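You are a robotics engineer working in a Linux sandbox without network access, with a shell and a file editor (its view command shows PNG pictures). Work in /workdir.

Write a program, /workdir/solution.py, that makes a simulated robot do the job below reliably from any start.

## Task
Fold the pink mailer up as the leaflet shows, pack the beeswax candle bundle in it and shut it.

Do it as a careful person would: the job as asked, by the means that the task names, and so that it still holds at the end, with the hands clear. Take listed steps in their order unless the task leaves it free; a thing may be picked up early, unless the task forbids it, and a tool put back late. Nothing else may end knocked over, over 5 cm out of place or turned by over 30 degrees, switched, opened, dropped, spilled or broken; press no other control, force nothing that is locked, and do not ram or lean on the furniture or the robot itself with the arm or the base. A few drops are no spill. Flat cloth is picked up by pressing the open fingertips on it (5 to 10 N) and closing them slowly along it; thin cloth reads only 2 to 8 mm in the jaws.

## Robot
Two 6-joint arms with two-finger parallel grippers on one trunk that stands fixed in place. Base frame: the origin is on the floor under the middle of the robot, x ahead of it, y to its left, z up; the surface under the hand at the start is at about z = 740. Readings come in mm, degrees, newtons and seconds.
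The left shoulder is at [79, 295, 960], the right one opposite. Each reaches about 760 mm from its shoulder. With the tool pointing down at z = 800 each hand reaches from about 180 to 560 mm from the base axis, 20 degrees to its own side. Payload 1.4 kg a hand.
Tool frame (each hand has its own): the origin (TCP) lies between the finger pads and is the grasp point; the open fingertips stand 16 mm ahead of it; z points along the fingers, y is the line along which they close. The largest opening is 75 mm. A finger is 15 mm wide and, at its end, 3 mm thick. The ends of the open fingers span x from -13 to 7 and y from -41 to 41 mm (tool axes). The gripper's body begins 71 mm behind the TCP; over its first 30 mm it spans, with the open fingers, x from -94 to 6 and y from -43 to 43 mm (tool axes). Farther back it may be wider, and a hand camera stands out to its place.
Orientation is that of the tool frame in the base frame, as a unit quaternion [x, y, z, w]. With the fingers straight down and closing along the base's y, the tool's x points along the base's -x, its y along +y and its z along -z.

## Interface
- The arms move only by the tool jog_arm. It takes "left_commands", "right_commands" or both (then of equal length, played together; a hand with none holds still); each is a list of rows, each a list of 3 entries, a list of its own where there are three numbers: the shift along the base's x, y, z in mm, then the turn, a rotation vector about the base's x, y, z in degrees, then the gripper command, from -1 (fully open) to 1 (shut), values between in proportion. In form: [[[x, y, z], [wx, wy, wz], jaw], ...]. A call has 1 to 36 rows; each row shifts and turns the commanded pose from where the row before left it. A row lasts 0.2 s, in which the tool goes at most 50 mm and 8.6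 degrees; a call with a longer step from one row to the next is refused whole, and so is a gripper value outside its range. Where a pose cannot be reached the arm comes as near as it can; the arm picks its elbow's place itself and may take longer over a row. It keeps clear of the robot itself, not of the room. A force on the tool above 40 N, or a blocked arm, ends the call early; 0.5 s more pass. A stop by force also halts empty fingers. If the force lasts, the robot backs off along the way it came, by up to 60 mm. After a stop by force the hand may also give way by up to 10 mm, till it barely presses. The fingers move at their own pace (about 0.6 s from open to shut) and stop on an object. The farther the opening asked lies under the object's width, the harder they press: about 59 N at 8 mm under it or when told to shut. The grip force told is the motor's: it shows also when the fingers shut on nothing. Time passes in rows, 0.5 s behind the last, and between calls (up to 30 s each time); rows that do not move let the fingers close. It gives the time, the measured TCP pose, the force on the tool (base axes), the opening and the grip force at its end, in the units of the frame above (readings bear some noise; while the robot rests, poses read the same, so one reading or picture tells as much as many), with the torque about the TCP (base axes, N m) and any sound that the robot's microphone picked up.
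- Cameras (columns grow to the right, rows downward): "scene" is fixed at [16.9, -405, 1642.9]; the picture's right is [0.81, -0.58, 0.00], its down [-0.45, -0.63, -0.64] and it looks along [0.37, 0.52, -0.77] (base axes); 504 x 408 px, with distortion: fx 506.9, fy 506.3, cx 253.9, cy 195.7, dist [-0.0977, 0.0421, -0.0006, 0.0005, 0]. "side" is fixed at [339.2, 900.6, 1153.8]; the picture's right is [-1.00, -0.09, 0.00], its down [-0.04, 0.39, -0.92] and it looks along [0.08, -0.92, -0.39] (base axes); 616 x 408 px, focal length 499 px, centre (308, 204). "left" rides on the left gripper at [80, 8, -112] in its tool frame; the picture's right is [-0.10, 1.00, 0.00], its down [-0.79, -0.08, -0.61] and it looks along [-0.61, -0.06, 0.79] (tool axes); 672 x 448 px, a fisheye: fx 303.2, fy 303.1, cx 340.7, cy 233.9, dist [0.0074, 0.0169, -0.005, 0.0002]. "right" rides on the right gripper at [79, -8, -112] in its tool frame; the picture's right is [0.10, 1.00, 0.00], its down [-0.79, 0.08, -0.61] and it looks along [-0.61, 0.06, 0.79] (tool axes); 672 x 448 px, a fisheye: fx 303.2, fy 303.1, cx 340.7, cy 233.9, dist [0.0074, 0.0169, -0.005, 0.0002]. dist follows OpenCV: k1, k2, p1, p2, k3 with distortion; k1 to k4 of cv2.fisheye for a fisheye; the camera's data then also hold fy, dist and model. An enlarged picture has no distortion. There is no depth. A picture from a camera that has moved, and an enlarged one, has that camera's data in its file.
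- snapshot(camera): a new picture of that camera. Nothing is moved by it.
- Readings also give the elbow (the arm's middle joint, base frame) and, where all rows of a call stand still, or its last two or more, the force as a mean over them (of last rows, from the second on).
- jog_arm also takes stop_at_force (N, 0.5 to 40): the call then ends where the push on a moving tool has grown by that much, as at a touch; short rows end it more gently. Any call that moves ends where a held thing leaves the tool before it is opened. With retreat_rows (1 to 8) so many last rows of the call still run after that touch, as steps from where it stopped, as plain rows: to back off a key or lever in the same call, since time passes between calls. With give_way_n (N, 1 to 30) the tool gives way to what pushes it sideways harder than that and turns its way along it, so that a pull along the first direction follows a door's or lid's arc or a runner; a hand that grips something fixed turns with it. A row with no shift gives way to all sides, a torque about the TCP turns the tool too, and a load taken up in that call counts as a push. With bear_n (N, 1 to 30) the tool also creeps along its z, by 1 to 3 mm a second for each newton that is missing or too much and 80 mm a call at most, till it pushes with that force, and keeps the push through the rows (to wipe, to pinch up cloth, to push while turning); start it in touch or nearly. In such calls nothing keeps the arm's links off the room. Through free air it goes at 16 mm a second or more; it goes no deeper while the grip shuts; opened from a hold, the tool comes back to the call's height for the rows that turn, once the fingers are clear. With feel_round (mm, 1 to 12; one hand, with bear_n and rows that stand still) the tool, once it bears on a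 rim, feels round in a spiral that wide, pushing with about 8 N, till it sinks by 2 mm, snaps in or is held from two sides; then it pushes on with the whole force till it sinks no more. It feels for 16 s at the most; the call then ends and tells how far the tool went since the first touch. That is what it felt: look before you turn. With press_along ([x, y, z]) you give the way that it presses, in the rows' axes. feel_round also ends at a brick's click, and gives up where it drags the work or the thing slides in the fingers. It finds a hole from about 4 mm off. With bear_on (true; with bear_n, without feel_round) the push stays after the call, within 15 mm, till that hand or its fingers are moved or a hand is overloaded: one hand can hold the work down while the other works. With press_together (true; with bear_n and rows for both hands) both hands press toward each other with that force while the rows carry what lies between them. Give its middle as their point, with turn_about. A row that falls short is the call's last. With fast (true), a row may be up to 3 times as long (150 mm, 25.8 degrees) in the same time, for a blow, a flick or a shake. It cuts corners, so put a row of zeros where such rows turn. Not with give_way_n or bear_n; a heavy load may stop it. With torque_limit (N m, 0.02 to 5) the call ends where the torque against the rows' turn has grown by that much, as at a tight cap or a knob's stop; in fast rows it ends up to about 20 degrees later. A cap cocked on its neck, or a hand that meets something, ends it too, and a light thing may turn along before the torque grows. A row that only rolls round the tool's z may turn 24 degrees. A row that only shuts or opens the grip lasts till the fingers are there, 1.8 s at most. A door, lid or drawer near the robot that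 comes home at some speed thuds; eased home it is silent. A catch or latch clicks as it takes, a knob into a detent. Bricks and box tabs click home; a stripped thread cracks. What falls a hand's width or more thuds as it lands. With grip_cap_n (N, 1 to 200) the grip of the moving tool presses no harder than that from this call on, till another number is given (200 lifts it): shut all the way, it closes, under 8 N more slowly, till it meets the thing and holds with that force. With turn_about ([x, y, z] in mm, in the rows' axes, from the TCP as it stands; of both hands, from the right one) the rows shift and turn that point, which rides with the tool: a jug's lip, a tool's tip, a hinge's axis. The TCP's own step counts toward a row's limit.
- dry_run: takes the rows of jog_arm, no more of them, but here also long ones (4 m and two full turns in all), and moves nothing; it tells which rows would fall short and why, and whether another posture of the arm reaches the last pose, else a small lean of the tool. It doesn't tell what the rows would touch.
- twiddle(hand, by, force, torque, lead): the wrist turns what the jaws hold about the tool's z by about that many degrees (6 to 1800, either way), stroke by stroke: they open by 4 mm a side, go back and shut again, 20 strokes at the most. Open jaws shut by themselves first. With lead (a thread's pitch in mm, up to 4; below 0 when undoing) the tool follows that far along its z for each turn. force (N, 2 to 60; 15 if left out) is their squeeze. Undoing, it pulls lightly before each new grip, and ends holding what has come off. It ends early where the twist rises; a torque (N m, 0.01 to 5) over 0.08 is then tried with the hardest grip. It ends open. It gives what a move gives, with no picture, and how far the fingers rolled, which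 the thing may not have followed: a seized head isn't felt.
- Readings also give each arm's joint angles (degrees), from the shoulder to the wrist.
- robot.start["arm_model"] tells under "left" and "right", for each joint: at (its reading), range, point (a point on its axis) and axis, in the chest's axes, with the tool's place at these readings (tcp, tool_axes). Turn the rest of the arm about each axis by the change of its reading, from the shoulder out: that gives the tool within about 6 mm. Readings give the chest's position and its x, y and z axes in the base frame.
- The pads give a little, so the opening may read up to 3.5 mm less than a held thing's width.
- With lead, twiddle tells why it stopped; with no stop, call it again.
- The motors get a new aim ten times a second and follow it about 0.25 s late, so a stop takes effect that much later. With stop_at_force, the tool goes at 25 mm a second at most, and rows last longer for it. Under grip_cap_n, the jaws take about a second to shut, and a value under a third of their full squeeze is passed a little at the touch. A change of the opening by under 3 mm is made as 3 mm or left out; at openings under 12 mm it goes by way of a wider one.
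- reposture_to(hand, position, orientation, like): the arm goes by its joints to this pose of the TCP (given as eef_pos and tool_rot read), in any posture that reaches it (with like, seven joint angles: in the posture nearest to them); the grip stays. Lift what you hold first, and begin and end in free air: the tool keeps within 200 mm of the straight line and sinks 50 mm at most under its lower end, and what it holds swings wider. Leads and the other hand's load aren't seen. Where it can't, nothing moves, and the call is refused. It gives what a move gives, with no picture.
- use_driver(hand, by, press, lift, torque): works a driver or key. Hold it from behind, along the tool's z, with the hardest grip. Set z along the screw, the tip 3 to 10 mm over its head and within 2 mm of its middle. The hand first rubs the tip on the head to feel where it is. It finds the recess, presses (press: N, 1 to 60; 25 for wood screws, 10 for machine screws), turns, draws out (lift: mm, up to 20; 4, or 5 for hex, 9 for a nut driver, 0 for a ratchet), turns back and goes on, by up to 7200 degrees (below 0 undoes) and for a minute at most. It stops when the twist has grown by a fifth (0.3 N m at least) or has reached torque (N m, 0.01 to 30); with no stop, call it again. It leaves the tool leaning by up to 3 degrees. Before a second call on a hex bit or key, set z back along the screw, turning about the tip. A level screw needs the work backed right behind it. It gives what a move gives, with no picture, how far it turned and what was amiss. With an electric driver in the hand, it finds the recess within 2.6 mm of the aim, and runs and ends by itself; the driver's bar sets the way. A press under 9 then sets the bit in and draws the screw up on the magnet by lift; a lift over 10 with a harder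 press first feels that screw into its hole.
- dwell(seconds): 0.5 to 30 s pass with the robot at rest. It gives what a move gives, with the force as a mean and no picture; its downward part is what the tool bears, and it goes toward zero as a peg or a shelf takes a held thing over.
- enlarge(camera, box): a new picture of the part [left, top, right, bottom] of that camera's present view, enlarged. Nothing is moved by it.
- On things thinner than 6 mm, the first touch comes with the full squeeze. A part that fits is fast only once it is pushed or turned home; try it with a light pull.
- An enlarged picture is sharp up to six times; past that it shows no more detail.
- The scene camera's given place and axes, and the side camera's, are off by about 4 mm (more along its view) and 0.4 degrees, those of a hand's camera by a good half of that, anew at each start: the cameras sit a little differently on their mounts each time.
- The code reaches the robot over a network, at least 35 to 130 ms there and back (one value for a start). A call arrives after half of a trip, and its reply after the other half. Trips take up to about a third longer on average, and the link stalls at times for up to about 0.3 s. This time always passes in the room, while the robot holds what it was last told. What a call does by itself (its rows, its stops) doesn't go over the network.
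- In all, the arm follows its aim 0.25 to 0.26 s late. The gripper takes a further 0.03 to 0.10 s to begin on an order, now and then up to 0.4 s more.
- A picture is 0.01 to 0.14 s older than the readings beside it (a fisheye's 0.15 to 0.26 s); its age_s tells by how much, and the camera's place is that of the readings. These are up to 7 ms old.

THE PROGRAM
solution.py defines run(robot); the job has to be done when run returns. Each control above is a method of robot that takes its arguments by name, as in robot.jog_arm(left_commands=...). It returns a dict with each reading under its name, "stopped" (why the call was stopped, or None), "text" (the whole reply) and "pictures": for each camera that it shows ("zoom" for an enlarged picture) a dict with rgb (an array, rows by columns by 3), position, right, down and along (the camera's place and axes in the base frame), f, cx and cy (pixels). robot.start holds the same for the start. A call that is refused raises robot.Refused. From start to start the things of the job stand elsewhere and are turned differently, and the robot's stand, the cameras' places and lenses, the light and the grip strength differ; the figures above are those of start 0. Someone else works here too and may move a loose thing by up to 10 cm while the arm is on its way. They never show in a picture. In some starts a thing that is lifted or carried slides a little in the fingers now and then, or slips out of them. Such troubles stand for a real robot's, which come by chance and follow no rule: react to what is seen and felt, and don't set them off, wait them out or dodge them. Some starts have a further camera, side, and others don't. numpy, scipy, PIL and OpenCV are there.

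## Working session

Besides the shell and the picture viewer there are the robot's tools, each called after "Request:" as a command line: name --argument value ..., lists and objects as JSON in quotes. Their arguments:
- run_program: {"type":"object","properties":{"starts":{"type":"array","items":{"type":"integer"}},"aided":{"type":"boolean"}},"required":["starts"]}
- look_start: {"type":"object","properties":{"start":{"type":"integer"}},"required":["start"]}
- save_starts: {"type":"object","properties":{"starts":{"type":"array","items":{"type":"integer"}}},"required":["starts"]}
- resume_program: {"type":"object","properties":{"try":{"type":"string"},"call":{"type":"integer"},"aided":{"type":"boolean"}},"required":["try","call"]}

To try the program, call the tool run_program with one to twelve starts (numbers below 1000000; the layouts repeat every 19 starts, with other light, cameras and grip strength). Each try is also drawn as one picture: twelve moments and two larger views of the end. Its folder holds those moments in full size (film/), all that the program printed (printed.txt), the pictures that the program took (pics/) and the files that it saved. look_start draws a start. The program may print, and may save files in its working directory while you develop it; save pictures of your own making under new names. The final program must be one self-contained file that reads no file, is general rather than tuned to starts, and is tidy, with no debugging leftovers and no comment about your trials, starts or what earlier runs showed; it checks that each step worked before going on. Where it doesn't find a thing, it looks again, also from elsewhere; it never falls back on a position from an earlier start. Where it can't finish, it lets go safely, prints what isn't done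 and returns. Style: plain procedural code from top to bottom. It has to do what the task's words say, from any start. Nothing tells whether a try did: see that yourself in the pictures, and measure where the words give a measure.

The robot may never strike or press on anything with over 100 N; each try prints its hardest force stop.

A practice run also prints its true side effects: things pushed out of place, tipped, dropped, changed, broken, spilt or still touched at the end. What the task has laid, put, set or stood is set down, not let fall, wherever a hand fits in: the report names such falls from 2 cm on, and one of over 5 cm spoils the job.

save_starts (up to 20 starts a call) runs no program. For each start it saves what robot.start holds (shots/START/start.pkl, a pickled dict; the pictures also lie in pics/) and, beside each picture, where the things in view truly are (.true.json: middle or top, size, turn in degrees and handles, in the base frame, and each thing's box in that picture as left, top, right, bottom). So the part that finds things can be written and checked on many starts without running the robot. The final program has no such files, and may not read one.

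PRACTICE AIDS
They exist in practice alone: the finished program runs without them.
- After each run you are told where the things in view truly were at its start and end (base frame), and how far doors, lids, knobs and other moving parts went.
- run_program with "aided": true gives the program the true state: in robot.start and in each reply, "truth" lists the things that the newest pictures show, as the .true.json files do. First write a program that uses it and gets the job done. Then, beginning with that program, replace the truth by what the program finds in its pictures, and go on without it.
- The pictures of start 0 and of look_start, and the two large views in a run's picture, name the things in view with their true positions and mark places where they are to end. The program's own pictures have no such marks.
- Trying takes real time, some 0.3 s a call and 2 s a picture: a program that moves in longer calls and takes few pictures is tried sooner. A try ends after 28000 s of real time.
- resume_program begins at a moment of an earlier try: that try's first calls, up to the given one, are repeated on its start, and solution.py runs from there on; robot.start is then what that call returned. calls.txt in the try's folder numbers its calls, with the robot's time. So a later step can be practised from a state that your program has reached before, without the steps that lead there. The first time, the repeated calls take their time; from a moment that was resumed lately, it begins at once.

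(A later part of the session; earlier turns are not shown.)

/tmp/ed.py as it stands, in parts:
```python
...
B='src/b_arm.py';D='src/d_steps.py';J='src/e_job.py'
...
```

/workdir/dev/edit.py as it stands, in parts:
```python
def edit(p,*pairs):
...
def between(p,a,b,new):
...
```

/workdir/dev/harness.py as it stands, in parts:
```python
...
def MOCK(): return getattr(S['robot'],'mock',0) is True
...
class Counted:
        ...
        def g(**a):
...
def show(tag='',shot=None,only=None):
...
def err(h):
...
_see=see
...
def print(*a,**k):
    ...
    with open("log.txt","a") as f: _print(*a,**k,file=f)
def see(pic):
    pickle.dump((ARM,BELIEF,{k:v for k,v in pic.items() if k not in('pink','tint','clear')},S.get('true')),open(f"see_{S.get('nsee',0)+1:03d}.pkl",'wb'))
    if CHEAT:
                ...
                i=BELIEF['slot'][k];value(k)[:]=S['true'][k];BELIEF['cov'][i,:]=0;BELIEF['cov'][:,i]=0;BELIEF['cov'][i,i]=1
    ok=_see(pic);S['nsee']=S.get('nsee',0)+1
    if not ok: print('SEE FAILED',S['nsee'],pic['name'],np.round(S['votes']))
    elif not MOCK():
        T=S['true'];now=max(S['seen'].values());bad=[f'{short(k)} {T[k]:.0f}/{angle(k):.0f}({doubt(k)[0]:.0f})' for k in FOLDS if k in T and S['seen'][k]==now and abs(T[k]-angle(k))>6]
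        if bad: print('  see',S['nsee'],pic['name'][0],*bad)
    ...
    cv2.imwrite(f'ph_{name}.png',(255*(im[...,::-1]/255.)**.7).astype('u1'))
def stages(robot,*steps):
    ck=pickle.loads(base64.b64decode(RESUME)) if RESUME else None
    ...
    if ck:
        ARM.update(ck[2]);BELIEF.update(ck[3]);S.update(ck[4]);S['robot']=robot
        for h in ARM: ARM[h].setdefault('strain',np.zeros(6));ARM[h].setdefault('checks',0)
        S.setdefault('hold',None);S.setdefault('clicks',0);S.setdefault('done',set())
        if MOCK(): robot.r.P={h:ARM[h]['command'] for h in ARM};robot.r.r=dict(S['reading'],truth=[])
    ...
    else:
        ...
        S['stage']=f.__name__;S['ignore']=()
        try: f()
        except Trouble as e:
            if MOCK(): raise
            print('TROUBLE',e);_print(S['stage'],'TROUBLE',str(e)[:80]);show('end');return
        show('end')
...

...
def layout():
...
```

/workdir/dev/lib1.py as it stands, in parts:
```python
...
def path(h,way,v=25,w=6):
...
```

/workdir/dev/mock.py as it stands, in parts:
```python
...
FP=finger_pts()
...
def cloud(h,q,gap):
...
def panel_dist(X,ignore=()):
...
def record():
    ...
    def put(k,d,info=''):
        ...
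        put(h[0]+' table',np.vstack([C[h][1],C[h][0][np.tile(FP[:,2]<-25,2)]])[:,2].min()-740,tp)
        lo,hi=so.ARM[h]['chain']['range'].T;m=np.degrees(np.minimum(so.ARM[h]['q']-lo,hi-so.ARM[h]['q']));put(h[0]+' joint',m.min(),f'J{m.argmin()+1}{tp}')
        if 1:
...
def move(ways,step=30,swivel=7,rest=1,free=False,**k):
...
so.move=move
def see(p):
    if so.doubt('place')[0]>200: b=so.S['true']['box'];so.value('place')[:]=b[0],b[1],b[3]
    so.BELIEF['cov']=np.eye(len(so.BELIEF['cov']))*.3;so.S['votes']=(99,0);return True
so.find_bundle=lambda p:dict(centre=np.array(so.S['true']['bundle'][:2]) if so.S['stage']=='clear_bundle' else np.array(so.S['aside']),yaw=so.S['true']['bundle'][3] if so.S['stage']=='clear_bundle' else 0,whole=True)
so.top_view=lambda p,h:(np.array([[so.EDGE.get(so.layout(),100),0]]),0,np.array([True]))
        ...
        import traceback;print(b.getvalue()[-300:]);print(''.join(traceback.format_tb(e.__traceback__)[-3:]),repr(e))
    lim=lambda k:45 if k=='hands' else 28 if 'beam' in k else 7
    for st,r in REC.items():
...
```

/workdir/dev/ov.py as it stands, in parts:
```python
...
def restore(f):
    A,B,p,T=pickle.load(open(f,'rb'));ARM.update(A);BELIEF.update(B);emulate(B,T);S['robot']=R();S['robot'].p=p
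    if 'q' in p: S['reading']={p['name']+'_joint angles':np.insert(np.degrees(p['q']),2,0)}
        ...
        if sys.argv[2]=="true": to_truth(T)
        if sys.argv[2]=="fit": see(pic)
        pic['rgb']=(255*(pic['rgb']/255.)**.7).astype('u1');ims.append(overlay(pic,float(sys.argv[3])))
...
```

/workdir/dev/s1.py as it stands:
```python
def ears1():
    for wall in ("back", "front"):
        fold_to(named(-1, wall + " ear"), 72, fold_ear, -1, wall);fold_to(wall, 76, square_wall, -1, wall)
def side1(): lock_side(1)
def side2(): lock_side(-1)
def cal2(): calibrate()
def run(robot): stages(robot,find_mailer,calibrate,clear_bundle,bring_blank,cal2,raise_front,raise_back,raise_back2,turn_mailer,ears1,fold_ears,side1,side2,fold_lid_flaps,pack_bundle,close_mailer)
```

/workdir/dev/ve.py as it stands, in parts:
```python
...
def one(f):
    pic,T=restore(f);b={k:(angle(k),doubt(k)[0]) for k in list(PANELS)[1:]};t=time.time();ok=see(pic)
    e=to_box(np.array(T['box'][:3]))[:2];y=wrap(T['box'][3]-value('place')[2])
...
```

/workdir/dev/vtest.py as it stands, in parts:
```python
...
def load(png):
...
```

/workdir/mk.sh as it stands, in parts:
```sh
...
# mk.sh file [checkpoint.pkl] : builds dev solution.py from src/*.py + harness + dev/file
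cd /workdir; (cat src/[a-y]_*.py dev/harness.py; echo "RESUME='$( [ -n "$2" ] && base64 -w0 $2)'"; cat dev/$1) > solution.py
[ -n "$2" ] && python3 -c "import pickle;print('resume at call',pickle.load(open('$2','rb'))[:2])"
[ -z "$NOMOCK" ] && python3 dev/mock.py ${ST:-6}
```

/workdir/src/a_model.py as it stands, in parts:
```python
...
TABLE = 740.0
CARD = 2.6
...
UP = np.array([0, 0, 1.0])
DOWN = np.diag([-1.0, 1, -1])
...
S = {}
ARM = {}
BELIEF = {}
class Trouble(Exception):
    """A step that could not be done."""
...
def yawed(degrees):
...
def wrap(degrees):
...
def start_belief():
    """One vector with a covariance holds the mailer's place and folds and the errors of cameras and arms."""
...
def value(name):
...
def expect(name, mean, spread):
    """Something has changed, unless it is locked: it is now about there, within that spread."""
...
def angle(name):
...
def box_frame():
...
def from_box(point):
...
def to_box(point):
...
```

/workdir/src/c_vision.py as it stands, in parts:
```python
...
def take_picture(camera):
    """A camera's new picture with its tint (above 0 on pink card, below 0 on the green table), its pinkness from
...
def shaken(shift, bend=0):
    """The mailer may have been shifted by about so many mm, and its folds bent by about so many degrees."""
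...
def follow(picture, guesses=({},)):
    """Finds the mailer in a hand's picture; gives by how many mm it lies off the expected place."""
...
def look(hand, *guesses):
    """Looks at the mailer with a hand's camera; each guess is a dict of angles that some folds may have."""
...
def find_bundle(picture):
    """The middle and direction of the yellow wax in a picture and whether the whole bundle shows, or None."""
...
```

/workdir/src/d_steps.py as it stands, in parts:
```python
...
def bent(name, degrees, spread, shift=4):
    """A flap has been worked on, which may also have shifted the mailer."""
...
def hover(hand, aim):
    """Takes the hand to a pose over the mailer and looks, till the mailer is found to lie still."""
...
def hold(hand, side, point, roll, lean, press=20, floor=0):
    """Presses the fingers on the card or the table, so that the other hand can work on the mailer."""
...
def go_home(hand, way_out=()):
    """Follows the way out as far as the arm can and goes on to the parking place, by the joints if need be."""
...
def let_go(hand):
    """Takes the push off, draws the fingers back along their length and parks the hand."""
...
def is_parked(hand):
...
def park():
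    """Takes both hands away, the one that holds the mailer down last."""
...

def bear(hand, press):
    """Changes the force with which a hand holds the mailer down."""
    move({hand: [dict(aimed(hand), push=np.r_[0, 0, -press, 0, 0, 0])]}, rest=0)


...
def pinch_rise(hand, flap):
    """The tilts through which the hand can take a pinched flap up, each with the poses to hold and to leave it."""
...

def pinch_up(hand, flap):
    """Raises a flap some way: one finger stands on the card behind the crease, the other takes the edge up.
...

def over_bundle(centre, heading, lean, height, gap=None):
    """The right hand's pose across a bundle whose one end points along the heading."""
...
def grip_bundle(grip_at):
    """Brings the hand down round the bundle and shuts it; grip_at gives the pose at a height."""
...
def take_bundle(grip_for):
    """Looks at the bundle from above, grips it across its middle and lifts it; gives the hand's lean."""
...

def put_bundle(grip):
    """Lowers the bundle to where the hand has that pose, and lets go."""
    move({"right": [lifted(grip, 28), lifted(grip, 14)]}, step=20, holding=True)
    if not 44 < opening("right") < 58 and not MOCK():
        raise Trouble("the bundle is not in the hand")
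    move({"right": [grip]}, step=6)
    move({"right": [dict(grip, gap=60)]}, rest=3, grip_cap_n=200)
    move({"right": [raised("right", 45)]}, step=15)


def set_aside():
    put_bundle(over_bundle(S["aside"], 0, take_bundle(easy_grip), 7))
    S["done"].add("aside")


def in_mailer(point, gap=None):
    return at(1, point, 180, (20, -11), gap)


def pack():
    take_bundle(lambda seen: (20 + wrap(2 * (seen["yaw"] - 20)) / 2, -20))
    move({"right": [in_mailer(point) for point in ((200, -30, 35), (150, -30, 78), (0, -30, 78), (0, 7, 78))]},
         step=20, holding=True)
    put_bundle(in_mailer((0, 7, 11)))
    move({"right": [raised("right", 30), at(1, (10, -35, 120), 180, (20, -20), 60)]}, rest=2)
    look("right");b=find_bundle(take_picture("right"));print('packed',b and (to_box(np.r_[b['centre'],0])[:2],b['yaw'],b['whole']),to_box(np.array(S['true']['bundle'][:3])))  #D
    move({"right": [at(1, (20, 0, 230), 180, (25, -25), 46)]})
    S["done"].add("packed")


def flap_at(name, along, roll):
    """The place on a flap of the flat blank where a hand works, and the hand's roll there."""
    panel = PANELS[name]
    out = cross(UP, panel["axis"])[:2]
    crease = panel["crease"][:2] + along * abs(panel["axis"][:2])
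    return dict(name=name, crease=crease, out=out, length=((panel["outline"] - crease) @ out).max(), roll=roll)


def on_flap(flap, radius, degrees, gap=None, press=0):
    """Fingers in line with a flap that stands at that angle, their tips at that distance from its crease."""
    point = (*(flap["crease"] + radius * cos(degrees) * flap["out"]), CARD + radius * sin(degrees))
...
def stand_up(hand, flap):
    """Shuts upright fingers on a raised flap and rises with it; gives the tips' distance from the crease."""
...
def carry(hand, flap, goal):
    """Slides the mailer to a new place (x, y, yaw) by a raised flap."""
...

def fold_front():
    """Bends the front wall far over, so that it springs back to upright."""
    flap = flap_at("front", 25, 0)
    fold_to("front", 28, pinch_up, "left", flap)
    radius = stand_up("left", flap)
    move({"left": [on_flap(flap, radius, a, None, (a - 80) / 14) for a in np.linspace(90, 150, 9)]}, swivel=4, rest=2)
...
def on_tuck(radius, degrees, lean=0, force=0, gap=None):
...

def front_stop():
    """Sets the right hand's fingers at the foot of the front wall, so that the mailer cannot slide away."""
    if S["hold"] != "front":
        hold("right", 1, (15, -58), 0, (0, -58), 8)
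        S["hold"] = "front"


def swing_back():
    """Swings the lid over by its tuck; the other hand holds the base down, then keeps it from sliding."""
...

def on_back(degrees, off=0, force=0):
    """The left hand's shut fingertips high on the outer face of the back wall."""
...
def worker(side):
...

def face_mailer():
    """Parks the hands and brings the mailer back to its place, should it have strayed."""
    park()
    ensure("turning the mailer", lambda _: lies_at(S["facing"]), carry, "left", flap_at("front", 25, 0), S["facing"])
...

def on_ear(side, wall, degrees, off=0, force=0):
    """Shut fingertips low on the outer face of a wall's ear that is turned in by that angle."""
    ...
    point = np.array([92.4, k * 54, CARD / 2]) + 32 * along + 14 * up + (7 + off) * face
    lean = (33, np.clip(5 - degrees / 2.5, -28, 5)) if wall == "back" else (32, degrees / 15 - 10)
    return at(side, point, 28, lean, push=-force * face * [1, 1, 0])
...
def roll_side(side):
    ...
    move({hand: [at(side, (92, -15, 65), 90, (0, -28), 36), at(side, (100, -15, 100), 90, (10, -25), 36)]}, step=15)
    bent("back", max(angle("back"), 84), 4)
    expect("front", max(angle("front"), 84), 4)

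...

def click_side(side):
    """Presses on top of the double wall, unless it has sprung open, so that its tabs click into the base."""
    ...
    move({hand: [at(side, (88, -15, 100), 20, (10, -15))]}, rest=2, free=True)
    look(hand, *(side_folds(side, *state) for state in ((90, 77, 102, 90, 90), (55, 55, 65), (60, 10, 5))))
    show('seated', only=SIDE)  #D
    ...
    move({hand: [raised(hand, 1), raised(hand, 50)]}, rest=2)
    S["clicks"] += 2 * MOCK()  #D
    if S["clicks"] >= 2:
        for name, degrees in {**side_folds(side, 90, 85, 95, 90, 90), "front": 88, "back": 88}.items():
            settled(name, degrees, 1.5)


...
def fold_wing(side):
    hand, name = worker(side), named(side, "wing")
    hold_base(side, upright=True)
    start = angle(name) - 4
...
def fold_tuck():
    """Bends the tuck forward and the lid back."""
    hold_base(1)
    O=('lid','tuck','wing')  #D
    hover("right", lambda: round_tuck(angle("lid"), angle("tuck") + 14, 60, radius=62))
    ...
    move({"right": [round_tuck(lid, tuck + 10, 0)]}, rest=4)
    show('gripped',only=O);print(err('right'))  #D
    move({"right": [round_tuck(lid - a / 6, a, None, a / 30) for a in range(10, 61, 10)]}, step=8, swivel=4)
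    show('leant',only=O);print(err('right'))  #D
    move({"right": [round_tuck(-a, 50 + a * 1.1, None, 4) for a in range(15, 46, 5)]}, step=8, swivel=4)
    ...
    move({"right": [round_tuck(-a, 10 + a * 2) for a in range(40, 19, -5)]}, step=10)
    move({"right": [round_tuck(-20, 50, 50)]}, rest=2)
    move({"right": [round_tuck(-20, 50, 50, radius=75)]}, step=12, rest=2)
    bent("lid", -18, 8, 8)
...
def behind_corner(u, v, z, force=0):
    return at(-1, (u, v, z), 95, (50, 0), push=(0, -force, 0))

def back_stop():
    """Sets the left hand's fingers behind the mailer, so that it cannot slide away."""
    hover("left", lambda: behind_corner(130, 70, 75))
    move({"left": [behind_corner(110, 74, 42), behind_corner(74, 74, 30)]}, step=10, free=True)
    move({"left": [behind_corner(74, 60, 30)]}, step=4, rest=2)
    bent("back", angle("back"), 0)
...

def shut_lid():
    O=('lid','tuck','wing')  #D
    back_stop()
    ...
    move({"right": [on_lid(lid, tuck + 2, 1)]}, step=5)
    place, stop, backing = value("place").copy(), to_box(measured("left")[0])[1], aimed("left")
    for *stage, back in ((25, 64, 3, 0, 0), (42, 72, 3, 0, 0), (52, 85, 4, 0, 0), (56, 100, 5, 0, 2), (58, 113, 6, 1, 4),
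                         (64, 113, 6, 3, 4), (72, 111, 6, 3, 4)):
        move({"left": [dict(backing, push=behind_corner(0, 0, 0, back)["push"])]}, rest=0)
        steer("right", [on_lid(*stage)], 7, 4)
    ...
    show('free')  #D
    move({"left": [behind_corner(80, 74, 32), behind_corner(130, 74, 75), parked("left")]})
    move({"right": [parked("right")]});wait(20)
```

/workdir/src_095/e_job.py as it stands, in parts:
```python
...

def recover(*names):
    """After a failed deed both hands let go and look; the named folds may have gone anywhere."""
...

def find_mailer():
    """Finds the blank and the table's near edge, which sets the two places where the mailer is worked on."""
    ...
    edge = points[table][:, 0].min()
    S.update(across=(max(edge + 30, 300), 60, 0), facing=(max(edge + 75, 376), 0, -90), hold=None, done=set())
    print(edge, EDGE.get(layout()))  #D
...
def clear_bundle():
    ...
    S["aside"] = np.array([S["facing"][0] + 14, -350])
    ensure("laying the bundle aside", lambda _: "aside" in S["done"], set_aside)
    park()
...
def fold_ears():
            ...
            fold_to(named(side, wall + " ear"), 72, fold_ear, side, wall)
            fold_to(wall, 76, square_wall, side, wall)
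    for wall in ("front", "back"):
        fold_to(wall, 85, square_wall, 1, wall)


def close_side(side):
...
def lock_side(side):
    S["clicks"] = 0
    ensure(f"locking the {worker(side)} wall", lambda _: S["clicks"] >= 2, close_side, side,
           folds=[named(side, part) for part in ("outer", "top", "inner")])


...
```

```bash
cd /workdir; cat > /tmp/e4.py <<'E'
import sys;sys.path.insert(0,'dev');from edit import *
edit('dev/mock.py',("REC={}","""REC={}
LEAF={2:[[591,-76,742],[512,334,742],[738,-48,1012]],9:[[523,-89,742],[564,327,742],[671,-104,1010]]}
def leaf_dist(X,k):
    a,b,c=np.array(LEAF[k],float);e=np.array([b-a,c-a]);L=np.linalg.norm(e,axis=1);e/=L[:,None];t=np.clip((X-a)@e.T,0,L);return np.linalg.norm(X-a-t@e,axis=1).min()"""),
("        lo,hi=so.ARM[h]['chain']","""        for k in LEAF:
            if k==so.S.setdefault('layout',so.layout()) or st not in('find_mailer','calibrate','clear_bundle','bring_blank') and so.S['layout']!=14: put(h[0]+f' leaf{k}',leaf_dist(A[h],k),tp)
        lo,hi=so.ARM[h]['chain']"""),
("28 if 'beam' in k else 7","28 if 'beam' in k else 25 if 'leaf' in k else 7"),
("def see(p):\n","def see(p,guesses=({},),shifts=0):\n    for k,v in (guesses[0] if guesses[0] or len(guesses)==1 else guesses[1]).items(): so.expect(k,v,0)\n"),
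("so.find_bundle=lambda p:dict(","so.find_bundle=lambda p:dict(centre=so.from_box((0,7,0))[:2],yaw=so.value('place')[2],whole=True) if abs(so.to_box(so.aimed('right')['tip'])[0])<20 and so.S['stage']=='pack_bundle' else dict("))
edit('dev/harness.py',("def see(pic):","def see(pic,*a):"),("S.get('true')),open(","S.get('true'),a),open("),("ok=_see(pic);","S['fits']=[];ok=_see(pic,*a);"),
("print('SEE FAILED',S['nsee'],pic['name'],np.round(S['votes']))","print('SEE FAILED',S['nsee'],pic['name'],S['fits'])"),
("abs(T[k]-angle(k))>6]","abs(T[k]-angle(k))>(10 if k[-3:] in('ear','top','ner') else 6)]\n        e=to_box(np.array(T['box'][:3]))[:2].round()\n        if S['votes'][2] or np.linalg.norm(e)>12: bad+=[f\"level {S['votes'][2]} {e} {S['fits']}\"]"),
("ARM.update(ck[2]);BELIEF.update(ck[3]);S.update(ck[4]);S['robot']=robot","ARM.update(ck[2]);load_belief(ck[3],ck[4]['true']);S.update(ck[4]);S['robot']=robot"),
("def stages(robot,*steps):","""def load_belief(B,T):
    if 'locked' in B: return BELIEF.update(B)
    start_belief();new=np.concatenate([np.arange(999)[BELIEF['slot'][k]] for k in B['slot']]);BELIEF['mean'][new]=B['mean'];BELIEF['cov'][np.ix_(new,new)]=B['cov']
    for s in('left','right'):
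        if T.get(s+' top',0)>81 and T.get(s+' outer',0)>87 and 88<T.get(s+' inner',0)<99: locked(1 if s=='right' else -1)
def stages(robot,*steps):"""),
("""        try: f()
        except Trouble as e:
            if MOCK(): raise
""","""        try: f() if MOCK() else stage(f)
        except Trouble as e:
            if MOCK(): raise
"""))
edit('dev/ov.py',("A,B,p,T=pickle.load(open(f,'rb'));","A,B,p,T,*a=pickle.load(open(f,'rb'));S['args']=a[0] if a else ();"),('if sys.argv[2]=="fit": see(pic)','if sys.argv[2]=="fit": see(pic,*S["args"])'))
edit('dev/ve.py',("ok=see(pic)","S['votes']=(0,0,9);ok=see(pic,*S['args'])"))

between('src/d_steps.py','def pinch_up(hand','def over_bundle',open('src/d_steps.py').read().split('def pinch_up(hand')[1].split('def over_bundle')[0].join(['def pinch_up(hand','']))
between('src/d_steps.py','def put_bundle(grip):','def flap_at','''def put_bundle(grip):
    """Lowers the bundle to where the hand has that pose, and lets go."""
    move({"right": [lifted(grip, 24)]}, step=20, holding=True)
    steer("right", [lifted(grip, 10)], 5, 3)
    if MOCK(): S["reading"]["right_gripper_width"] = 50  #D
    if not 44 < opening("right") < 58:
        raise Trouble("the bundle is not in the hand")
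    move({"right": [grip]}, step=6)
    print('put', err('right'))  #D
    move({"right": [dict(grip, gap=60)]}, rest=3, grip_cap_n=200)
    move({"right": [raised("right", 45)]}, step=15)
    ease("right")


def set_aside():
    put_bundle(over_bundle(S["aside"], 0, take_bundle(easy_grip), 7))
    S["laid aside"] = True


def in_mailer(point, gap=None):
    return at(1, point, 180, (20, -11), gap)


def bundle_inside():
    """Looks into the mailer with the right hand; gives the bundle's place in it, or None."""
    move({"right": [at(1, (20, -45, 170), 180, (0, -15), 75)]}, rest=2, free=True)
    shaken(5)
    picture = take_picture("right")
    follow(picture)
    bundle = find_bundle(picture)
    move({"right": [at(1, (20, -45, 170), 180, (10, -15), 66)]})
    if bundle:
        u, v, _ = to_box(np.r_[bundle["centre"], TABLE])
        print('inside', np.r_[u, v], bundle['yaw'], bundle['whole'], (np.array(S['true']['bundle'][:3]) - S['true']['box'][:3]) @ yawed(S['true']['box'][3]))  #D
        if bundle["whole"] and abs(u) < 25 and abs(v) < 35 and abs(wrap(2 * (bundle["yaw"] - value("place")[2]))) < 50:
            return u, v
    return None


def pack():
    """Lays the bundle in the mailer's middle, clear of the wings' way; one that is inside already is shifted."""
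    face_mailer()
    inside = S["inside"] is not False and bundle_inside()
    if inside:
        move({"right": [in_mailer((inside[0], -20, 90), 66)]})
        grip_bundle(lambda height: in_mailer((*inside, height + 3), 66))
    else:
        park()
        take_bundle(lambda seen: (20 + wrap(2 * (seen["yaw"] - 20)) / 2, -20))
        view_from("left")
        S["inside"] = None
        way = ((220, -30, 35), (190, -30, 84), (0, -30, 84), (0, 5, 84))
        move({"right": [in_mailer(point) for point in way], "left": [parked("left")]}, step=20, holding=True)
    put_bundle(in_mailer((0, 5, 11)))
    move({"right": [raised("right", 30), at(1, (10, -35, 120), 180, (20, -20), 60)]})
    S["inside"] = bundle_inside()


''')
edit('src/d_steps.py',
('''def bear(hand, press):''','''def view_from(hand, *guesses):
    """Looks at the whole mailer from high beside it."""
    move({hand: [pose((310, sign(hand) * 240, 925), yawed(-30 * sign(hand)) @ DOWN)]}, rest=2)
    look(hand, *guesses)


def bear(hand, press, push=(0, 0, 0)):'''),
('''push=np.r_[0, 0, -press, 0, 0, 0])]}, rest=0)''','''push=np.r_[box_frame()[0] @ push - press * UP, 0, 0, 0])]}, rest=0)'''),
('''    fold_to("front", 28, pinch_up, "left", flap)
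''','''    fold_to("front", 28, pinch_across, flap)
'''),
('''def fold_front():''','''def pinch_across(flap):
    """Pinches up the front wall or the tuck, once the blank is back in its place should it have strayed."""
    if len(pinch_rise("left", flap)) < 14:
        fetch_blank()
    pinch_up("left", flap)


def fold_front():'''),
('''def front_stop():
    """Sets the right hand's fingers at the foot of the front wall, so that the mailer cannot slide away."""
    if S["hold"] != "front":
        hold("right", 1, (15, -58), 0, (0, -58), 8)
''','''def front_stop():
    """Sets the right hand's fingers at the foot of the front wall, so that the mailer cannot slide away."""
    if S["hold"] != "front":
        hold("right", 1, (15, -58), 0, (0, -58), 8)
'''))
between('src/d_steps.py','def swing_back():','def on_back','''def swing_way(radius):
    """The poses that take the lid far over by its tuck and those that bring it back upright, or None out of reach."""
    for lean in range(24, 5, -3):
        over = [on_tuck(radius, a, lean * max(a - 60, 0) / 92, min(a / 30 - 1, 3)) for a in range(44, 153, 6)]
        back = [on_tuck(radius, a, lean * (a - 86) / 60) for a in range(140, 85, -6)]
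        if within_reach("left", [*over, *back, lifted(back[-1], 50), on_back(152, force=7)]):
            return over, back
    return None


def grip_tuck():
    """Shuts the left hand on the tuck, whether the lid lies flat or stands up; gives the tips' way from its crease."""
    if angle("back") + angle("lid") < 10:
        return stand_up("left", flap_at("tuck", 10, 0))

    def grip(spare, gap):
        lean = np.clip(90 - angle("back") - angle("lid") - angle("tuck"), -20, 45)
        return drawn_back(at(1, folded(1, "tuck", (10, 234, CARD / 2), {}), 0, (0, lean), gap), spare)

    hover("left", lambda: grip(50, 66))
    move({"left": [grip(0, 66)]}, step=10, free=True)
    move({"left": [grip(0, 0)]}, rest=5)
    return 24


def swing_back():
    """Swings the lid over by its tuck; the other hand holds the base down, then keeps it from sliding."""
    park()
    if angle("back") + angle("lid") < 10:
        fold_to("tuck", 26, pinch_across, flap_at("tuck", 10, 0))
    if not (swing_way(28) and within_reach("right", [at(1, (15, -58, 0), 0, (0, -58), push=(0, 0, -9))])):
        fetch_blank()
    hold("right", 1, (25, 28), 0, (0, -25), 15)
    start, radius = int(np.clip(angle("back"), 0, 72)), grip_tuck()
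    move({"left": [on_tuck(radius, a, 0, min(a / 6, 2)) for a in range(start, 85, 6)]}, step=18, rest=0)
    move({"left": [on_tuck(radius, a) for a in range(78, 40, -6)]}, step=18)
    show('lid')  #D
    let_go("right")
    for name, degrees in (("back", 38), ("lid", 3), ("tuck", 48)):
        expect(name, degrees, 5)
    front_stop()
    way = swing_way(radius)
    if not way:
        raise Trouble("the lid is out of reach")
    move({"left": way[0][:14]}, step=18)
    let_go("right")
    S["hold"] = None
    move({"left": way[0][14:]}, step=12)
    wait(7)
    show('back');print(err('left'))  #D
    move({"left": way[1]}, step=18, rest=0)
    move({"left": [on_tuck(radius, 88, gap=70)]}, rest=2)
    move({"left": [raised("left", 50)]}, rest=2)
    bent("back", 81, 6, 8)
    expect("tuck", 0, 12)
    look("left")


''')
between('src/d_steps.py','def face_mailer():','def on_ear','''def shift_mailer():
    """Carries the mailer back to its place by the front wall, on a way that keeps the wrist clear of the lid."""
    aside = at(1, (-110, -105, 150), 0)
    move({"left": [aside, at(1, (25, -100, 130), 0)]})
    carry("left", flap_at("front", 25, 0), S["facing"])
    move({"left": [at(1, (25, -100, 130), 0), at(1, (-110, -105, 150), 0)]})


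def face_mailer():
    """Parks the hands and brings the mailer back to its place, should it have strayed."""
    park()
    ensure("shifting the mailer", lambda _: lies_at(S["facing"]), shift_mailer)
    park()


def hold_base(side, steep=False):
    """The hand from the other side holds the base down; it stands steeper where the lid is worked on."""
    if S["hold"] != (side, steep):
        face_mailer()
        hold(worker(-side), side, *(((-20, -11), -10, (-27, -10)) if steep else ((-33, -8), 10, (-35, -12))), 12)
        S["hold"] = side, steep


''')
edit('src/d_steps.py',
('hold_base(side, upright=True)','hold_base(side, steep=True)'),
('''    hold_base(1)
    O=''','''    hold_base(1, steep=True)
    O='''),
('''    show('gripped',only=O);print(err('right'))  #D
''','''    show('gripped',only=O);print(err('right'))  #D
    bear("left", 14, (0, -3, 0))
'''),
('''    move({"right": [round_tuck(-20, 50, 50)]}, rest=2)
''','''    bear("left", 12)
    move({"right": [round_tuck(-20, 50, 50)]}, rest=2)
'''),
('''        for name, degrees in {**side_folds(side, 90, 85, 95, 90, 90), "front": 88, "back": 88}.items():
            settled(name, degrees, 1.5)
''','''        locked(side)
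'''),
('''def click_side(side):''','''def locked(side):
    """A side wall has clicked home: it, its ears and the walls that they hold stay as they are."""
    for name, degrees in {**side_folds(side, 89.5, 85.5, 94.5, 89.5, 89.5), "front": 89, "back": 89}.items():
        settled(name, degrees, 0.7)
        BELIEF["locked"].add(name)


def side_states(side):
    """The states in which a side flap may be left: rolled in, sprung open, half raised, barely raised."""
    return [side_folds(side, *state) for state in ((90, 73, 106, 90, 90), (55, 55, 65), (60, 10, 5), (25, 4, 2))]


def click_side(side):'''),
('''    look(hand, *(side_folds(side, *state) for state in ((90, 77, 102, 90, 90), (55, 55, 65), (60, 10, 5))))''',
 '''    look(hand, *side_states(side)[:3])'''),
('''    bent("back", max(angle("back"), 84), 4)
''','''    bent("back", max(angle("back"), 84), 4, 7)
'''),
('return at(-1, (u, v, z), 95, (50, 0), push=(0, -force, 0))','return at(-1, (u, v, z), 95, (50, -7), push=(0, -force, 0))'),
('''    for *stage, back in ((25, 64, 3, 0, 0), (42, 72, 3, 0, 0), (52, 85, 4, 0, 0), (56, 100, 5, 0, 2), (58, 113, 6, 1, 4),
                         (64, 113, 6, 3, 4), (72, 111, 6, 3, 4)):
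''','''    stages = ((25, 64, 3, 0, 0), (42, 72, 3, 0, 0), (52, 85, 4, 0, 0), (56, 100, 5, 0, 2), (58, 113, 6, 1, 4),
              (64, 113, 6, 3, 4), (72, 111, 6, 3, 4))
    for *stage, back in [stage for stage in stages if stage[0] > min(lid, 50)]:
'''),
('''    place, stop, backing = value("place").copy(), to_box(measured("left")[0])[1], aimed("left")
''','''    stop, backing = to_box(measured("left")[0])[1], aimed("left")
    place = value("place").copy()  #D
'''),
('''def shut_lid():
''','''def lid_states():
    """The states in which the lid may be left: shut, lying on its tuck, or more or less open."""
    return [dict(lid=lid, tuck=tuck) for lid, tuck in ((90, 89), (80, 15), (66, 65), (45, 62), (20, 55), (-8, 52))]


def shut_lid():
    """Steers the tuck in behind the front wall as the lid comes down, and presses the lid home."""
    if not lies_at(S["facing"]):
        face_mailer()
    if is_parked("right"):
        move({"right": [at(1, (150, -30, 200), 180, (25, -20), 46)]})
    move({"right": [at(1, (20, -10, 225), 180, (25, -25), 46)]})
'''),
('''    move({"right": [parked("right")]});wait(20)''','''    move({"right": [at(1, (20, -45, 170), 180, (0, -15), 75)]})
    wait(5)
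    shaken(8)
    if MOCK(): value("lid")[:] = 90  #D
    look("right", *lid_states())'''))

between('src/e_job.py','def recover(','def find_mailer','''def recover(*guesses):
    """After a failed deed both hands let go and look; each guess is a state in which some folds may be."""
    release()
    shaken(8, 2)
    for hand in ARM:
        view_from(hand, {}, *guesses)
    park()


def ensure(what, done, deed, *args, guesses=()):
    """Repeats a deed, each time from how things are then seen to be, till it is done."""
    tries = mishaps = 0
    while not done(tries):
        tries += 1
        if tries > 9 or mishaps > 2:
            raise Trouble(what + " did not work")
        try:
            deed(*args)
        except Trouble as trouble:
            print(f"{what}: {trouble}")
            show('trouble')  #D
            mishaps += 1
            recover(*guesses)


def fold_to(name, least, deed, *args):
    """Repeats a deed till a fold stands at that angle or, after several tries, at a little less."""
    ensure("folding the " + name, lambda tries: angle(name) >= least - max(tries - 1, 0), deed, *args,
           guesses=[{name: degrees} for degrees in (5, 30, 55, 82)])


def square_up(side, wall, least):
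    """Pushes a wall upright unless it is seen at that angle; what two pushes do not mend, more will not."""
    ensure("squaring the " + wall, lambda tries: angle(wall) >= least - 4 * tries, square_wall, side, wall)


def stage(step):
    """Does a step of the job, beginning it anew from how things are should it fail."""
    for _ in range(2):
        try:
            return step()
        except Trouble as trouble:
            print(trouble)
            recover()
    return step()


''')
edit('src/e_job.py',
('S.update(across=(max(edge + 30, 300), 60, 0), facing=(max(edge + 75, 376), 0, -90), hold=None, done=set())',
 'S.update(across=(max(edge + 25, 310), 90, -1), facing=(max(edge + 75, 376), 0, -90), hold=None, inside=False)'),
('lambda _: "aside" in S["done"]','lambda _: "laid aside" in S'),
('''            fold_to(wall, 76, square_wall, side, wall)
    for wall in ("front", "back"):
        fold_to(wall, 85, square_wall, 1, wall)
''','''            square_up(side, wall, 76)
'''),
('''    for wall in ("front", "back"):
        fold_to(wall, 84, square_wall, side, wall)
    fold_to(named(side, "outer"), 24, lift_side, side)
''','''    if angle(named(side, "top")) + angle(named(side, "inner")) < 85:
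        for wall in ("front", "back"):
            square_up(side, wall, 85)
        fold_to(named(side, "outer"), 24, lift_side, side)
'''),
('''    S["clicks"] = 0
    ensure(f"locking the {worker(side)} wall", lambda _: S["clicks"] >= 2, close_side, side,
           folds=[named(side, part) for part in ("outer", "top", "inner")])
''','''    ensure(f"locking the {worker(side)} wall", lambda _: S["clicks"] >= 2, close_side, side, guesses=side_states(side))
    locked(side)
    S["clicks"] = 0
'''),
('''    face_mailer()
    ensure("packing the bundle", lambda _: "packed" in S["done"], pack)
''','''    ensure("packing the bundle", lambda tries: S["inside"] and abs(S["inside"][0]) < 6 + tries, pack)
'''),
('''    shut_lid()
''','''    ensure("shutting the lid", lambda _: angle("lid") > 84 and angle("tuck") > 70, shut_lid, guesses=lid_states())
    go_home("right", [raised("right", 20)])
'''))
edit('src/d_steps.py',('''    S["clicks"] += 2 * MOCK()  #D
    if S["clicks"] >= 2:
        locked(side)
''','''    S["clicks"] += 2 * MOCK()  #D
'''))
edit('dev/s1.py',("fold_to(wall, 76, square_wall, -1, wall)","square_up(-1, wall, 76)"))
edit('dev/harness.py',("S.setdefault('done',set())","S.setdefault('inside',False)"))
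E
python3 /tmp/e4.py; ST=2 ./mk.sh s1.py 2>&1 | cut -c1-700
```

```text
mock ok 832
raise_back: l joint 4 J4[ 10 -91 100]; hands 43 [321 160 923][335 118 742]
raise_back2: l lid 0 tip[10 54 43]@[27 61 55]; l right wing 0 tip[10 36 39]@[101 67 97]; l back 0 tip[10 50 43]@[29 62 52]; l left wing 6 tip[10 18 24]@[-94 77 128]
ears1: l left front ear 0 tip[-120 -76  13]@[-141 -64  21]; l leaf2 5 [-119  82  14]; l left back ear 0 tip[-122  68  15]@[-127  61  27]
fold_ears: r front 0 tip[ 86 -70 38]@[ 92 -68 50]
side1: r right front ear 0 tip[ 83 -12 11]@[97 -6 27]; r right back ear 5 tip[ 86 -12  9]@[97 1 41]; r right wing 0 tip[110 87 93]@[120 77 110]; hands 33 [368 33 742][362 -95 749]
side2: l lid 5 tip[-95 -14  9]@[-58 47 103]; l tuck 5 tip[-33 -8  3]@[-62 45 206]; l left front ear 0 tip[-83 -12 11]@[-97 -6 27]; l left back ear 4 tip[-91 -12  9]@[-93  1 37]; l left wing 3 tip[-96 -10 50]@[-125  48 140]; r tuck 5 tip[33 -8 2]@[ 57 44 202]; hands 32 [364 83 747][368 -33 742]
fold_lid_flaps: l lid 1 tip[-58 42 100]@[-86 50 114]; l left wing 0 tip[-113  58 100]@[-120  53 111]; r lid 0 tip[ 55 110 140]@[ 83 51 156]; r tuck 0 tip[ 55 46 181]@[ 58 49 196]; r right wing 0 tip[113 58 100]@[120 53 111]; hands 8 [365 20 742][473 -55 892]
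pack_bundle: r front 2 tip[-0 5 11]@[ 24 -52 54]
close_mailer: l left wing 3 tip[-74 60 30]@[-89 54 54]; l back 0 tip[-74 64 30]@[-87 56 40]; l left back ear 0 tip[-74 64 30]@[-91 55 43]; l left outer 0 tip[-74 64 30]@[-97 56 37]; l left top 0 tip[-74 60 30]@[-89 50 54]; l left inner 0 tip[-74 60 30]@[-87 50 52]; r front 6 tip[-38 -24 64]@[-31 -55 59]; hands 30 [436 74 770][343 39 799]
```

```bash
cd /workdir; for s in runs/095_start* runs/093_start*; do awk -v s=$s '/^==/{st=$2} /leant on/{print s,"after",st,$0; getline; print "     ",substr($0,1,110)}' $s/log.txt; done | cut -c1-170
cat > dev/w3.py <<'E'
import sys;sys.path.insert(0,'/workdir/dev')
from w2 import *
import itertools
res=[]
def cl(g,keys):
    q=joints_for('left',g,3)
    if q is None: return [-9]*len(keys)
    C=cloud('left',q,0);P=panel_dist(np.vstack([C[1],C[0][np.tile(FP[:,2]<-12,2)]]),ignore=('outer','inner','ear','base','right wing','right top','back'));return [P[k][0] for k in keys]
folds();W=[round_tuck(-4,60,0,2)]+[round_tuck(-a,50+a*1.1,0,4) for a in(15,30,45)]+[round_tuck(-20,50,50),round_tuck(-20,50,50,radius=75)]
T=cKDTree(np.vstack([np.vstack(cloud('right',joints_for('right',g)+k*lead_of(dict(ARM['right'],q=joints_for('right',g),push=g['push'])),g['gap'])) for g in W for k in(0,1)]))
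for u,v,r,lu,lv in itertools.product((-33,-22,-10,2),(-8,-12),(-30,-15,0,15),(-30,-34,-38,-42),(-7,-10,-13)):
    H=at(1,(u,v,2),r,(lu,lv),push=(0,-3,-14));folds();a=cl(H,('front','left wing','left top','tuck'))
    if min(a[:3])<3: continue
    b=cl(at(1,(u+.2*lu,v+.2*lv,25),r,(lu,lv)),('left wing','tuck'));folds(lid=-2,tuck=50);c=cl(H,('tuck',));q=joints_for('left',H)
    d=T.query(np.vstack(cloud('left',q+lead_of(dict(ARM['left'],q=q,push=H['push'])),0)))[0].min()
    res.append((min(a[:3]+b[:1]+[c[0]+4,d-28]),u,v,r,lu,lv,np.round(a+b+c+[d])))
for x in sorted(res,key=lambda x:-x[0])[:10]: print(x[1:])
E
python3 dev/w3.py
```

```text
runs/095_start1 after fold_ears   !! 786.4 ['the left forearm leant on something, up to 4 N']
      [799] top: rbe=89/86 lfe=87 ro=87/50 rt=74/54 lbe=83 ri=79/63 ba=84/88 fr=86 rfe=89
runs/095_start17 after fold_ears   !! 908.2 ['the left forearm leant on something, up to 5 N']
        see 88 l fr 88/68(1) lid 6/13(2) lfe 84/72(2) lbe 83/90(1) lt -0/14(7) li -0/-19(7) rbe 90/49(3) ro 90/15(4)
runs/095_start2 after fold_ears   !! 936.4 ['the left forearm leant on something, up to 6 N']
        see 97 l rbe 90/49(3) rt 70/57(6)
runs/095_start2 after pack_bundle   !! 1586.5 ['the left forearm leant on something, up to 5 N']
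        see 134 l lfe 90/54(5) lbe 90/81(2) rt 84/61(4)
runs/095_start2 after pack_bundle   !! 1593.5 ['the left forearm leant on something, up to 7 N']
      [1595] stop: rw=88 lo=89/86 lfe=90/54 lt=86/91 tu=47 lbe=90/81 lid=-19 rfe=90?/81 ri=95/127 rt=84?/61 lw=87/82
runs/095_start9 after fold_ears   !! 869.5 ['the left forearm leant on something, up to 5 N']
        !! 873.3 ['the left forearm leant on something, up to 6 N']
runs/095_start9 after fold_ears   !! 984.4 ['the left forearm leant on something, up to 6 N']
        !! 986.2 ['the left forearm leant on something, up to 5 N']
runs/093_start0 after side2   !! 1137.9 ['the left forearm leant on something, up to 5 N']
        !! 1138.8 ['the left forearm leant on something, up to 5 N']
runs/093_start0 after side2   !! 1139.9 ['the left forearm leant on something, up to 4 N']
        !! 1140.7 ['the left forearm leant on something, up to 5 N']
runs/093_start0 after side2   !! 1141.6 ['the left forearm leant on something, up to 5 N']
      [1142] right wing: lid=6?/1 rw=52/1
runs/093_start0 after side2   !! 1142.6 ['the left forearm leant on something, up to 4 N']
      [1146] right wing: rw=120/1
runs/093_start7 after raise_front w11.8,g10 e[-1.1 1.3 -3.6] r[ 2.2 0 -0.1] F[ 1 5 25] w54.9 g10   !! 488.0 ['the left forearm leant on something, up to 17 N']
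      w-10.7,g0,a2
runs/093_start7 after raise_front   !! 490.6 ['the left forearm leant on something, up to 16 N']
      a2 e[ 6.4 -26.8 -12.3] r[-8.1 -2.5 4.8] F[-3 11 13] w32.4 g0
runs/093_start7 after raise_front   !! 492.6 ['the left forearm leant on something, up to 16 N']
      SEE FAILED 51 left [ 0. 33.]
runs/093_start7 after raise_front w13.3,g10 e[-0.2 0.2 -4.8] r[2 0.4 0 ] F[-1 3 24] w58.8 g10   !! 521.0 ['the left forearm leant on something, up to 8 N']
      w-9.2,g0,a2
runs/093_start7 after raise_front w11.5,g9 e[ 2.3 1.2 -6 ] r[1.8 0.4 0.1] F[ 2 3 22] w56.7 g9   !! 554.8 ['the left forearm leant on something, up to 4 N']
      w-10.4,g0,a3
runs/093_start9 after side2   !! 1046.4 ['the left forearm leant on something, up to 4 N']
        !! 1047.2 ['the left forearm leant on something, up to 6 N']
runs/093_start9 after side2   !! 1048.0 ['the left forearm leant on something, up to 4 N']
      [1051] right wing: rw=75/1 lid=5?/0
(-10, -12, -15, -30, -10, array([ 7., 26., 27., 23., 20., 30.,  5., 40.]))
(-22, -12, -15, -30, -10, array([ 7., 15., 16., 21.,  9., 28.,  4., 51.]))
(-10, -8, 0, -30, -13, array([ 9., 17., 34., 18., 11., 27.,  2., 37.]))
(-10, -12, 0, -30, -13, array([ 6., 18., 34., 22., 12., 31.,  6., 38.]))
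(2, -8, 0, -34, -13, array([ 5., 23., 24., 19., 17., 28.,  3., 40.]))
(-10, -8, -15, -30, -10, array([ 6., 26., 26., 18., 20., 26.,  1., 39.]))
(2, -12, 0, -34, -13, array([ 5., 24., 24., 23., 17., 31.,  6., 41.]))
(-10, -12, 0, -34, -13, array([ 5., 12., 28., 22.,  5., 30.,  5., 51.]))
(-10, -8, 0, -34, -13, array([ 5., 11., 28., 18.,  5., 27.,  1., 51.]))
(-10, -12, 0, -30, -10, array([ 9., 18., 35., 11., 12., 20.,  1., 35.]))
```

```bash
cd /workdir; cat > /tmp/e5.py <<'E'
import sys;sys.path.insert(0,'dev');from edit import *
edit('src/d_steps.py',
('((-20, -11), -10, (-27, -10)) if steep','((-17, -11), -15, (-31, -10)) if steep'),
('np.clip(5 - degrees / 2.5, -28, 5)','np.clip(5 - degrees / 2.5, -28, 5 - off / 3)'),
('(0, -30, 84), (0, 5, 84))','(0, -30, 84), (0, 7, 84))'),('in_mailer((0, 5, 11))','in_mailer((0, 7, 11))'),
('behind_corner(110, 74, 42), behind_corner(74, 74, 30)','behind_corner(110, 76, 42), behind_corner(74, 76, 30)'),
('behind_corner(74, 60, 30)','behind_corner(74, 63, 30)'),('behind_corner(80, 74, 32), behind_corner(130, 74, 75)','behind_corner(80, 78, 32), behind_corner(130, 76, 75)'),
('behind_corner(130, 70, 75)','behind_corner(130, 74, 75)'))
E
python3 /tmp/e5.py; NOMOCK=1 ./mk.sh s1.py; python3 dev/mock.py 2 2>&1 | grep -E 'mock|UNR|Error|ears1|lid_fl|pack|close' | cut -c1-600; ./mockall.sh 'UNR|Error|Troub|bring|clear|calib|raise_front|turn' 5 8 10 11 12 14 16 18
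```

```text
mock ok 832
ears1: l left front ear 0 tip[-120 -76  13]@[-141 -64  21]; l leaf2 16 [-122  68  15]; l left back ear 0 tip[-122  68  15]@[-127  61  27]
fold_lid_flaps: l front 5 tip[-17 -11  2]@[-71 -58 57]; l lid 1 tip[-58 42 100]@[-86 50 114]; l left wing 0 tip[-113  58 100]@[-120  53 111]; r front 5 tip[ 17 -11  2]@[ 71 -58 58]; r lid 0 tip[ 55 110 140]@[ 83 51 156]; r tuck 0 tip[ 55 46 181]@[ 58 49 196]; r right wing 0 tip[113 58 100]@[120 53 111]; hands 18 [365 17 742][469 -55 895]
pack_bundle: l front 5 tip[-17 -11  2]@[-71 -58 58]; r front 3 tip[-0 7 11]@[ 24 -50 54]
close_mailer: l left wing 3 tip[-74 63 30]@[-89 57 54]; l back 0 tip[-74 63 30]@[-84 56 37]; l left back ear 0 tip[-74 63 30]@[-91 55 43]; l left outer 0 tip[-74 63 30]@[-97 56 37]; l left top 1 tip[-74 63 30]@[-89 53 54]; l left inner 1 tip[-74 63 30]@[-87 53 52]; r front 6 tip[-38 -24 64]@[-31 -55 59]; hands 32 [439 74 770][343 39 799]
8 bring_blank: l joint 6 J4[-25 -59 23]
5     raise Trouble(what + " did not work")
5  Trouble('packing the bundle did not work')
5 bring_blank: l joint 6 J4[112 76 94]
10     raise Trouble(what + " did not work")
10  Trouble('packing the bundle did not work')
11 bring_blank: l joint 6 J4[ 25 -57 25]
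16 bring_blank: l joint 7 J4[-25 -58 24]
18 bring_blank: l joint 4 J4[-25 -58 24]
```

```bash
cd /workdir; sed -i "s/\[0\])<20 and so.S/[0])<30 and so.S/" dev/mock.py; sed -i "s/    d=T.query(np.vstack(cloud('left',q+lead_of(dict(ARM\['left'\],q=q,push=H\['push'\])),0)))\[0\].min()/    d=min(T.query(np.vstack(cloud('left',q+k*lead_of(dict(ARM['left'],q=q,push=H['push'])),0)))[0].min() for k in(0,1))/" dev/w3.py; python3 dev/w3.py
```

```text
(2, -12, 15, -42, -13, array([ 4., 15., 19., 11.,  2., 19.,  0., 41.]))
(-22, -12, -15, -34, -10, array([ 4.,  9., 11., 21.,  2., 28.,  3., 35.]))
(-22, -12, -15, -34, -7, array([ 4.,  8., 10., 10.,  1., 17.,  0., 37.]))
(-22, -12, 0, -34, -13, array([ 5.,  4., 18., 21.,  1., 29.,  4., 35.]))
(-10, -12, 15, -38, -13, array([ 4.,  8., 15., 10.,  1., 19.,  0., 40.]))
(-33, -12, -15, -30, -13, array([ 3.,  4.,  8., 31.,  1., 38., 12., 33.]))
(-10, -12, 0, -38, -13, array([ 3.,  9., 22., 22.,  1., 29.,  4., 36.]))
(-22, -8, -15, -34, -7, array([ 3.,  8.,  9.,  6.,  0., 13.,  0., 37.]))
(2, -12, 15, -42, -7, array([ 8.,  3., 18.,  0.,  0.,  0.,  0., 39.]))
(2, -8, 15, -38, -13, array([ 7., 13., 25.,  7.,  2., 15.,  0., 28.]))
```

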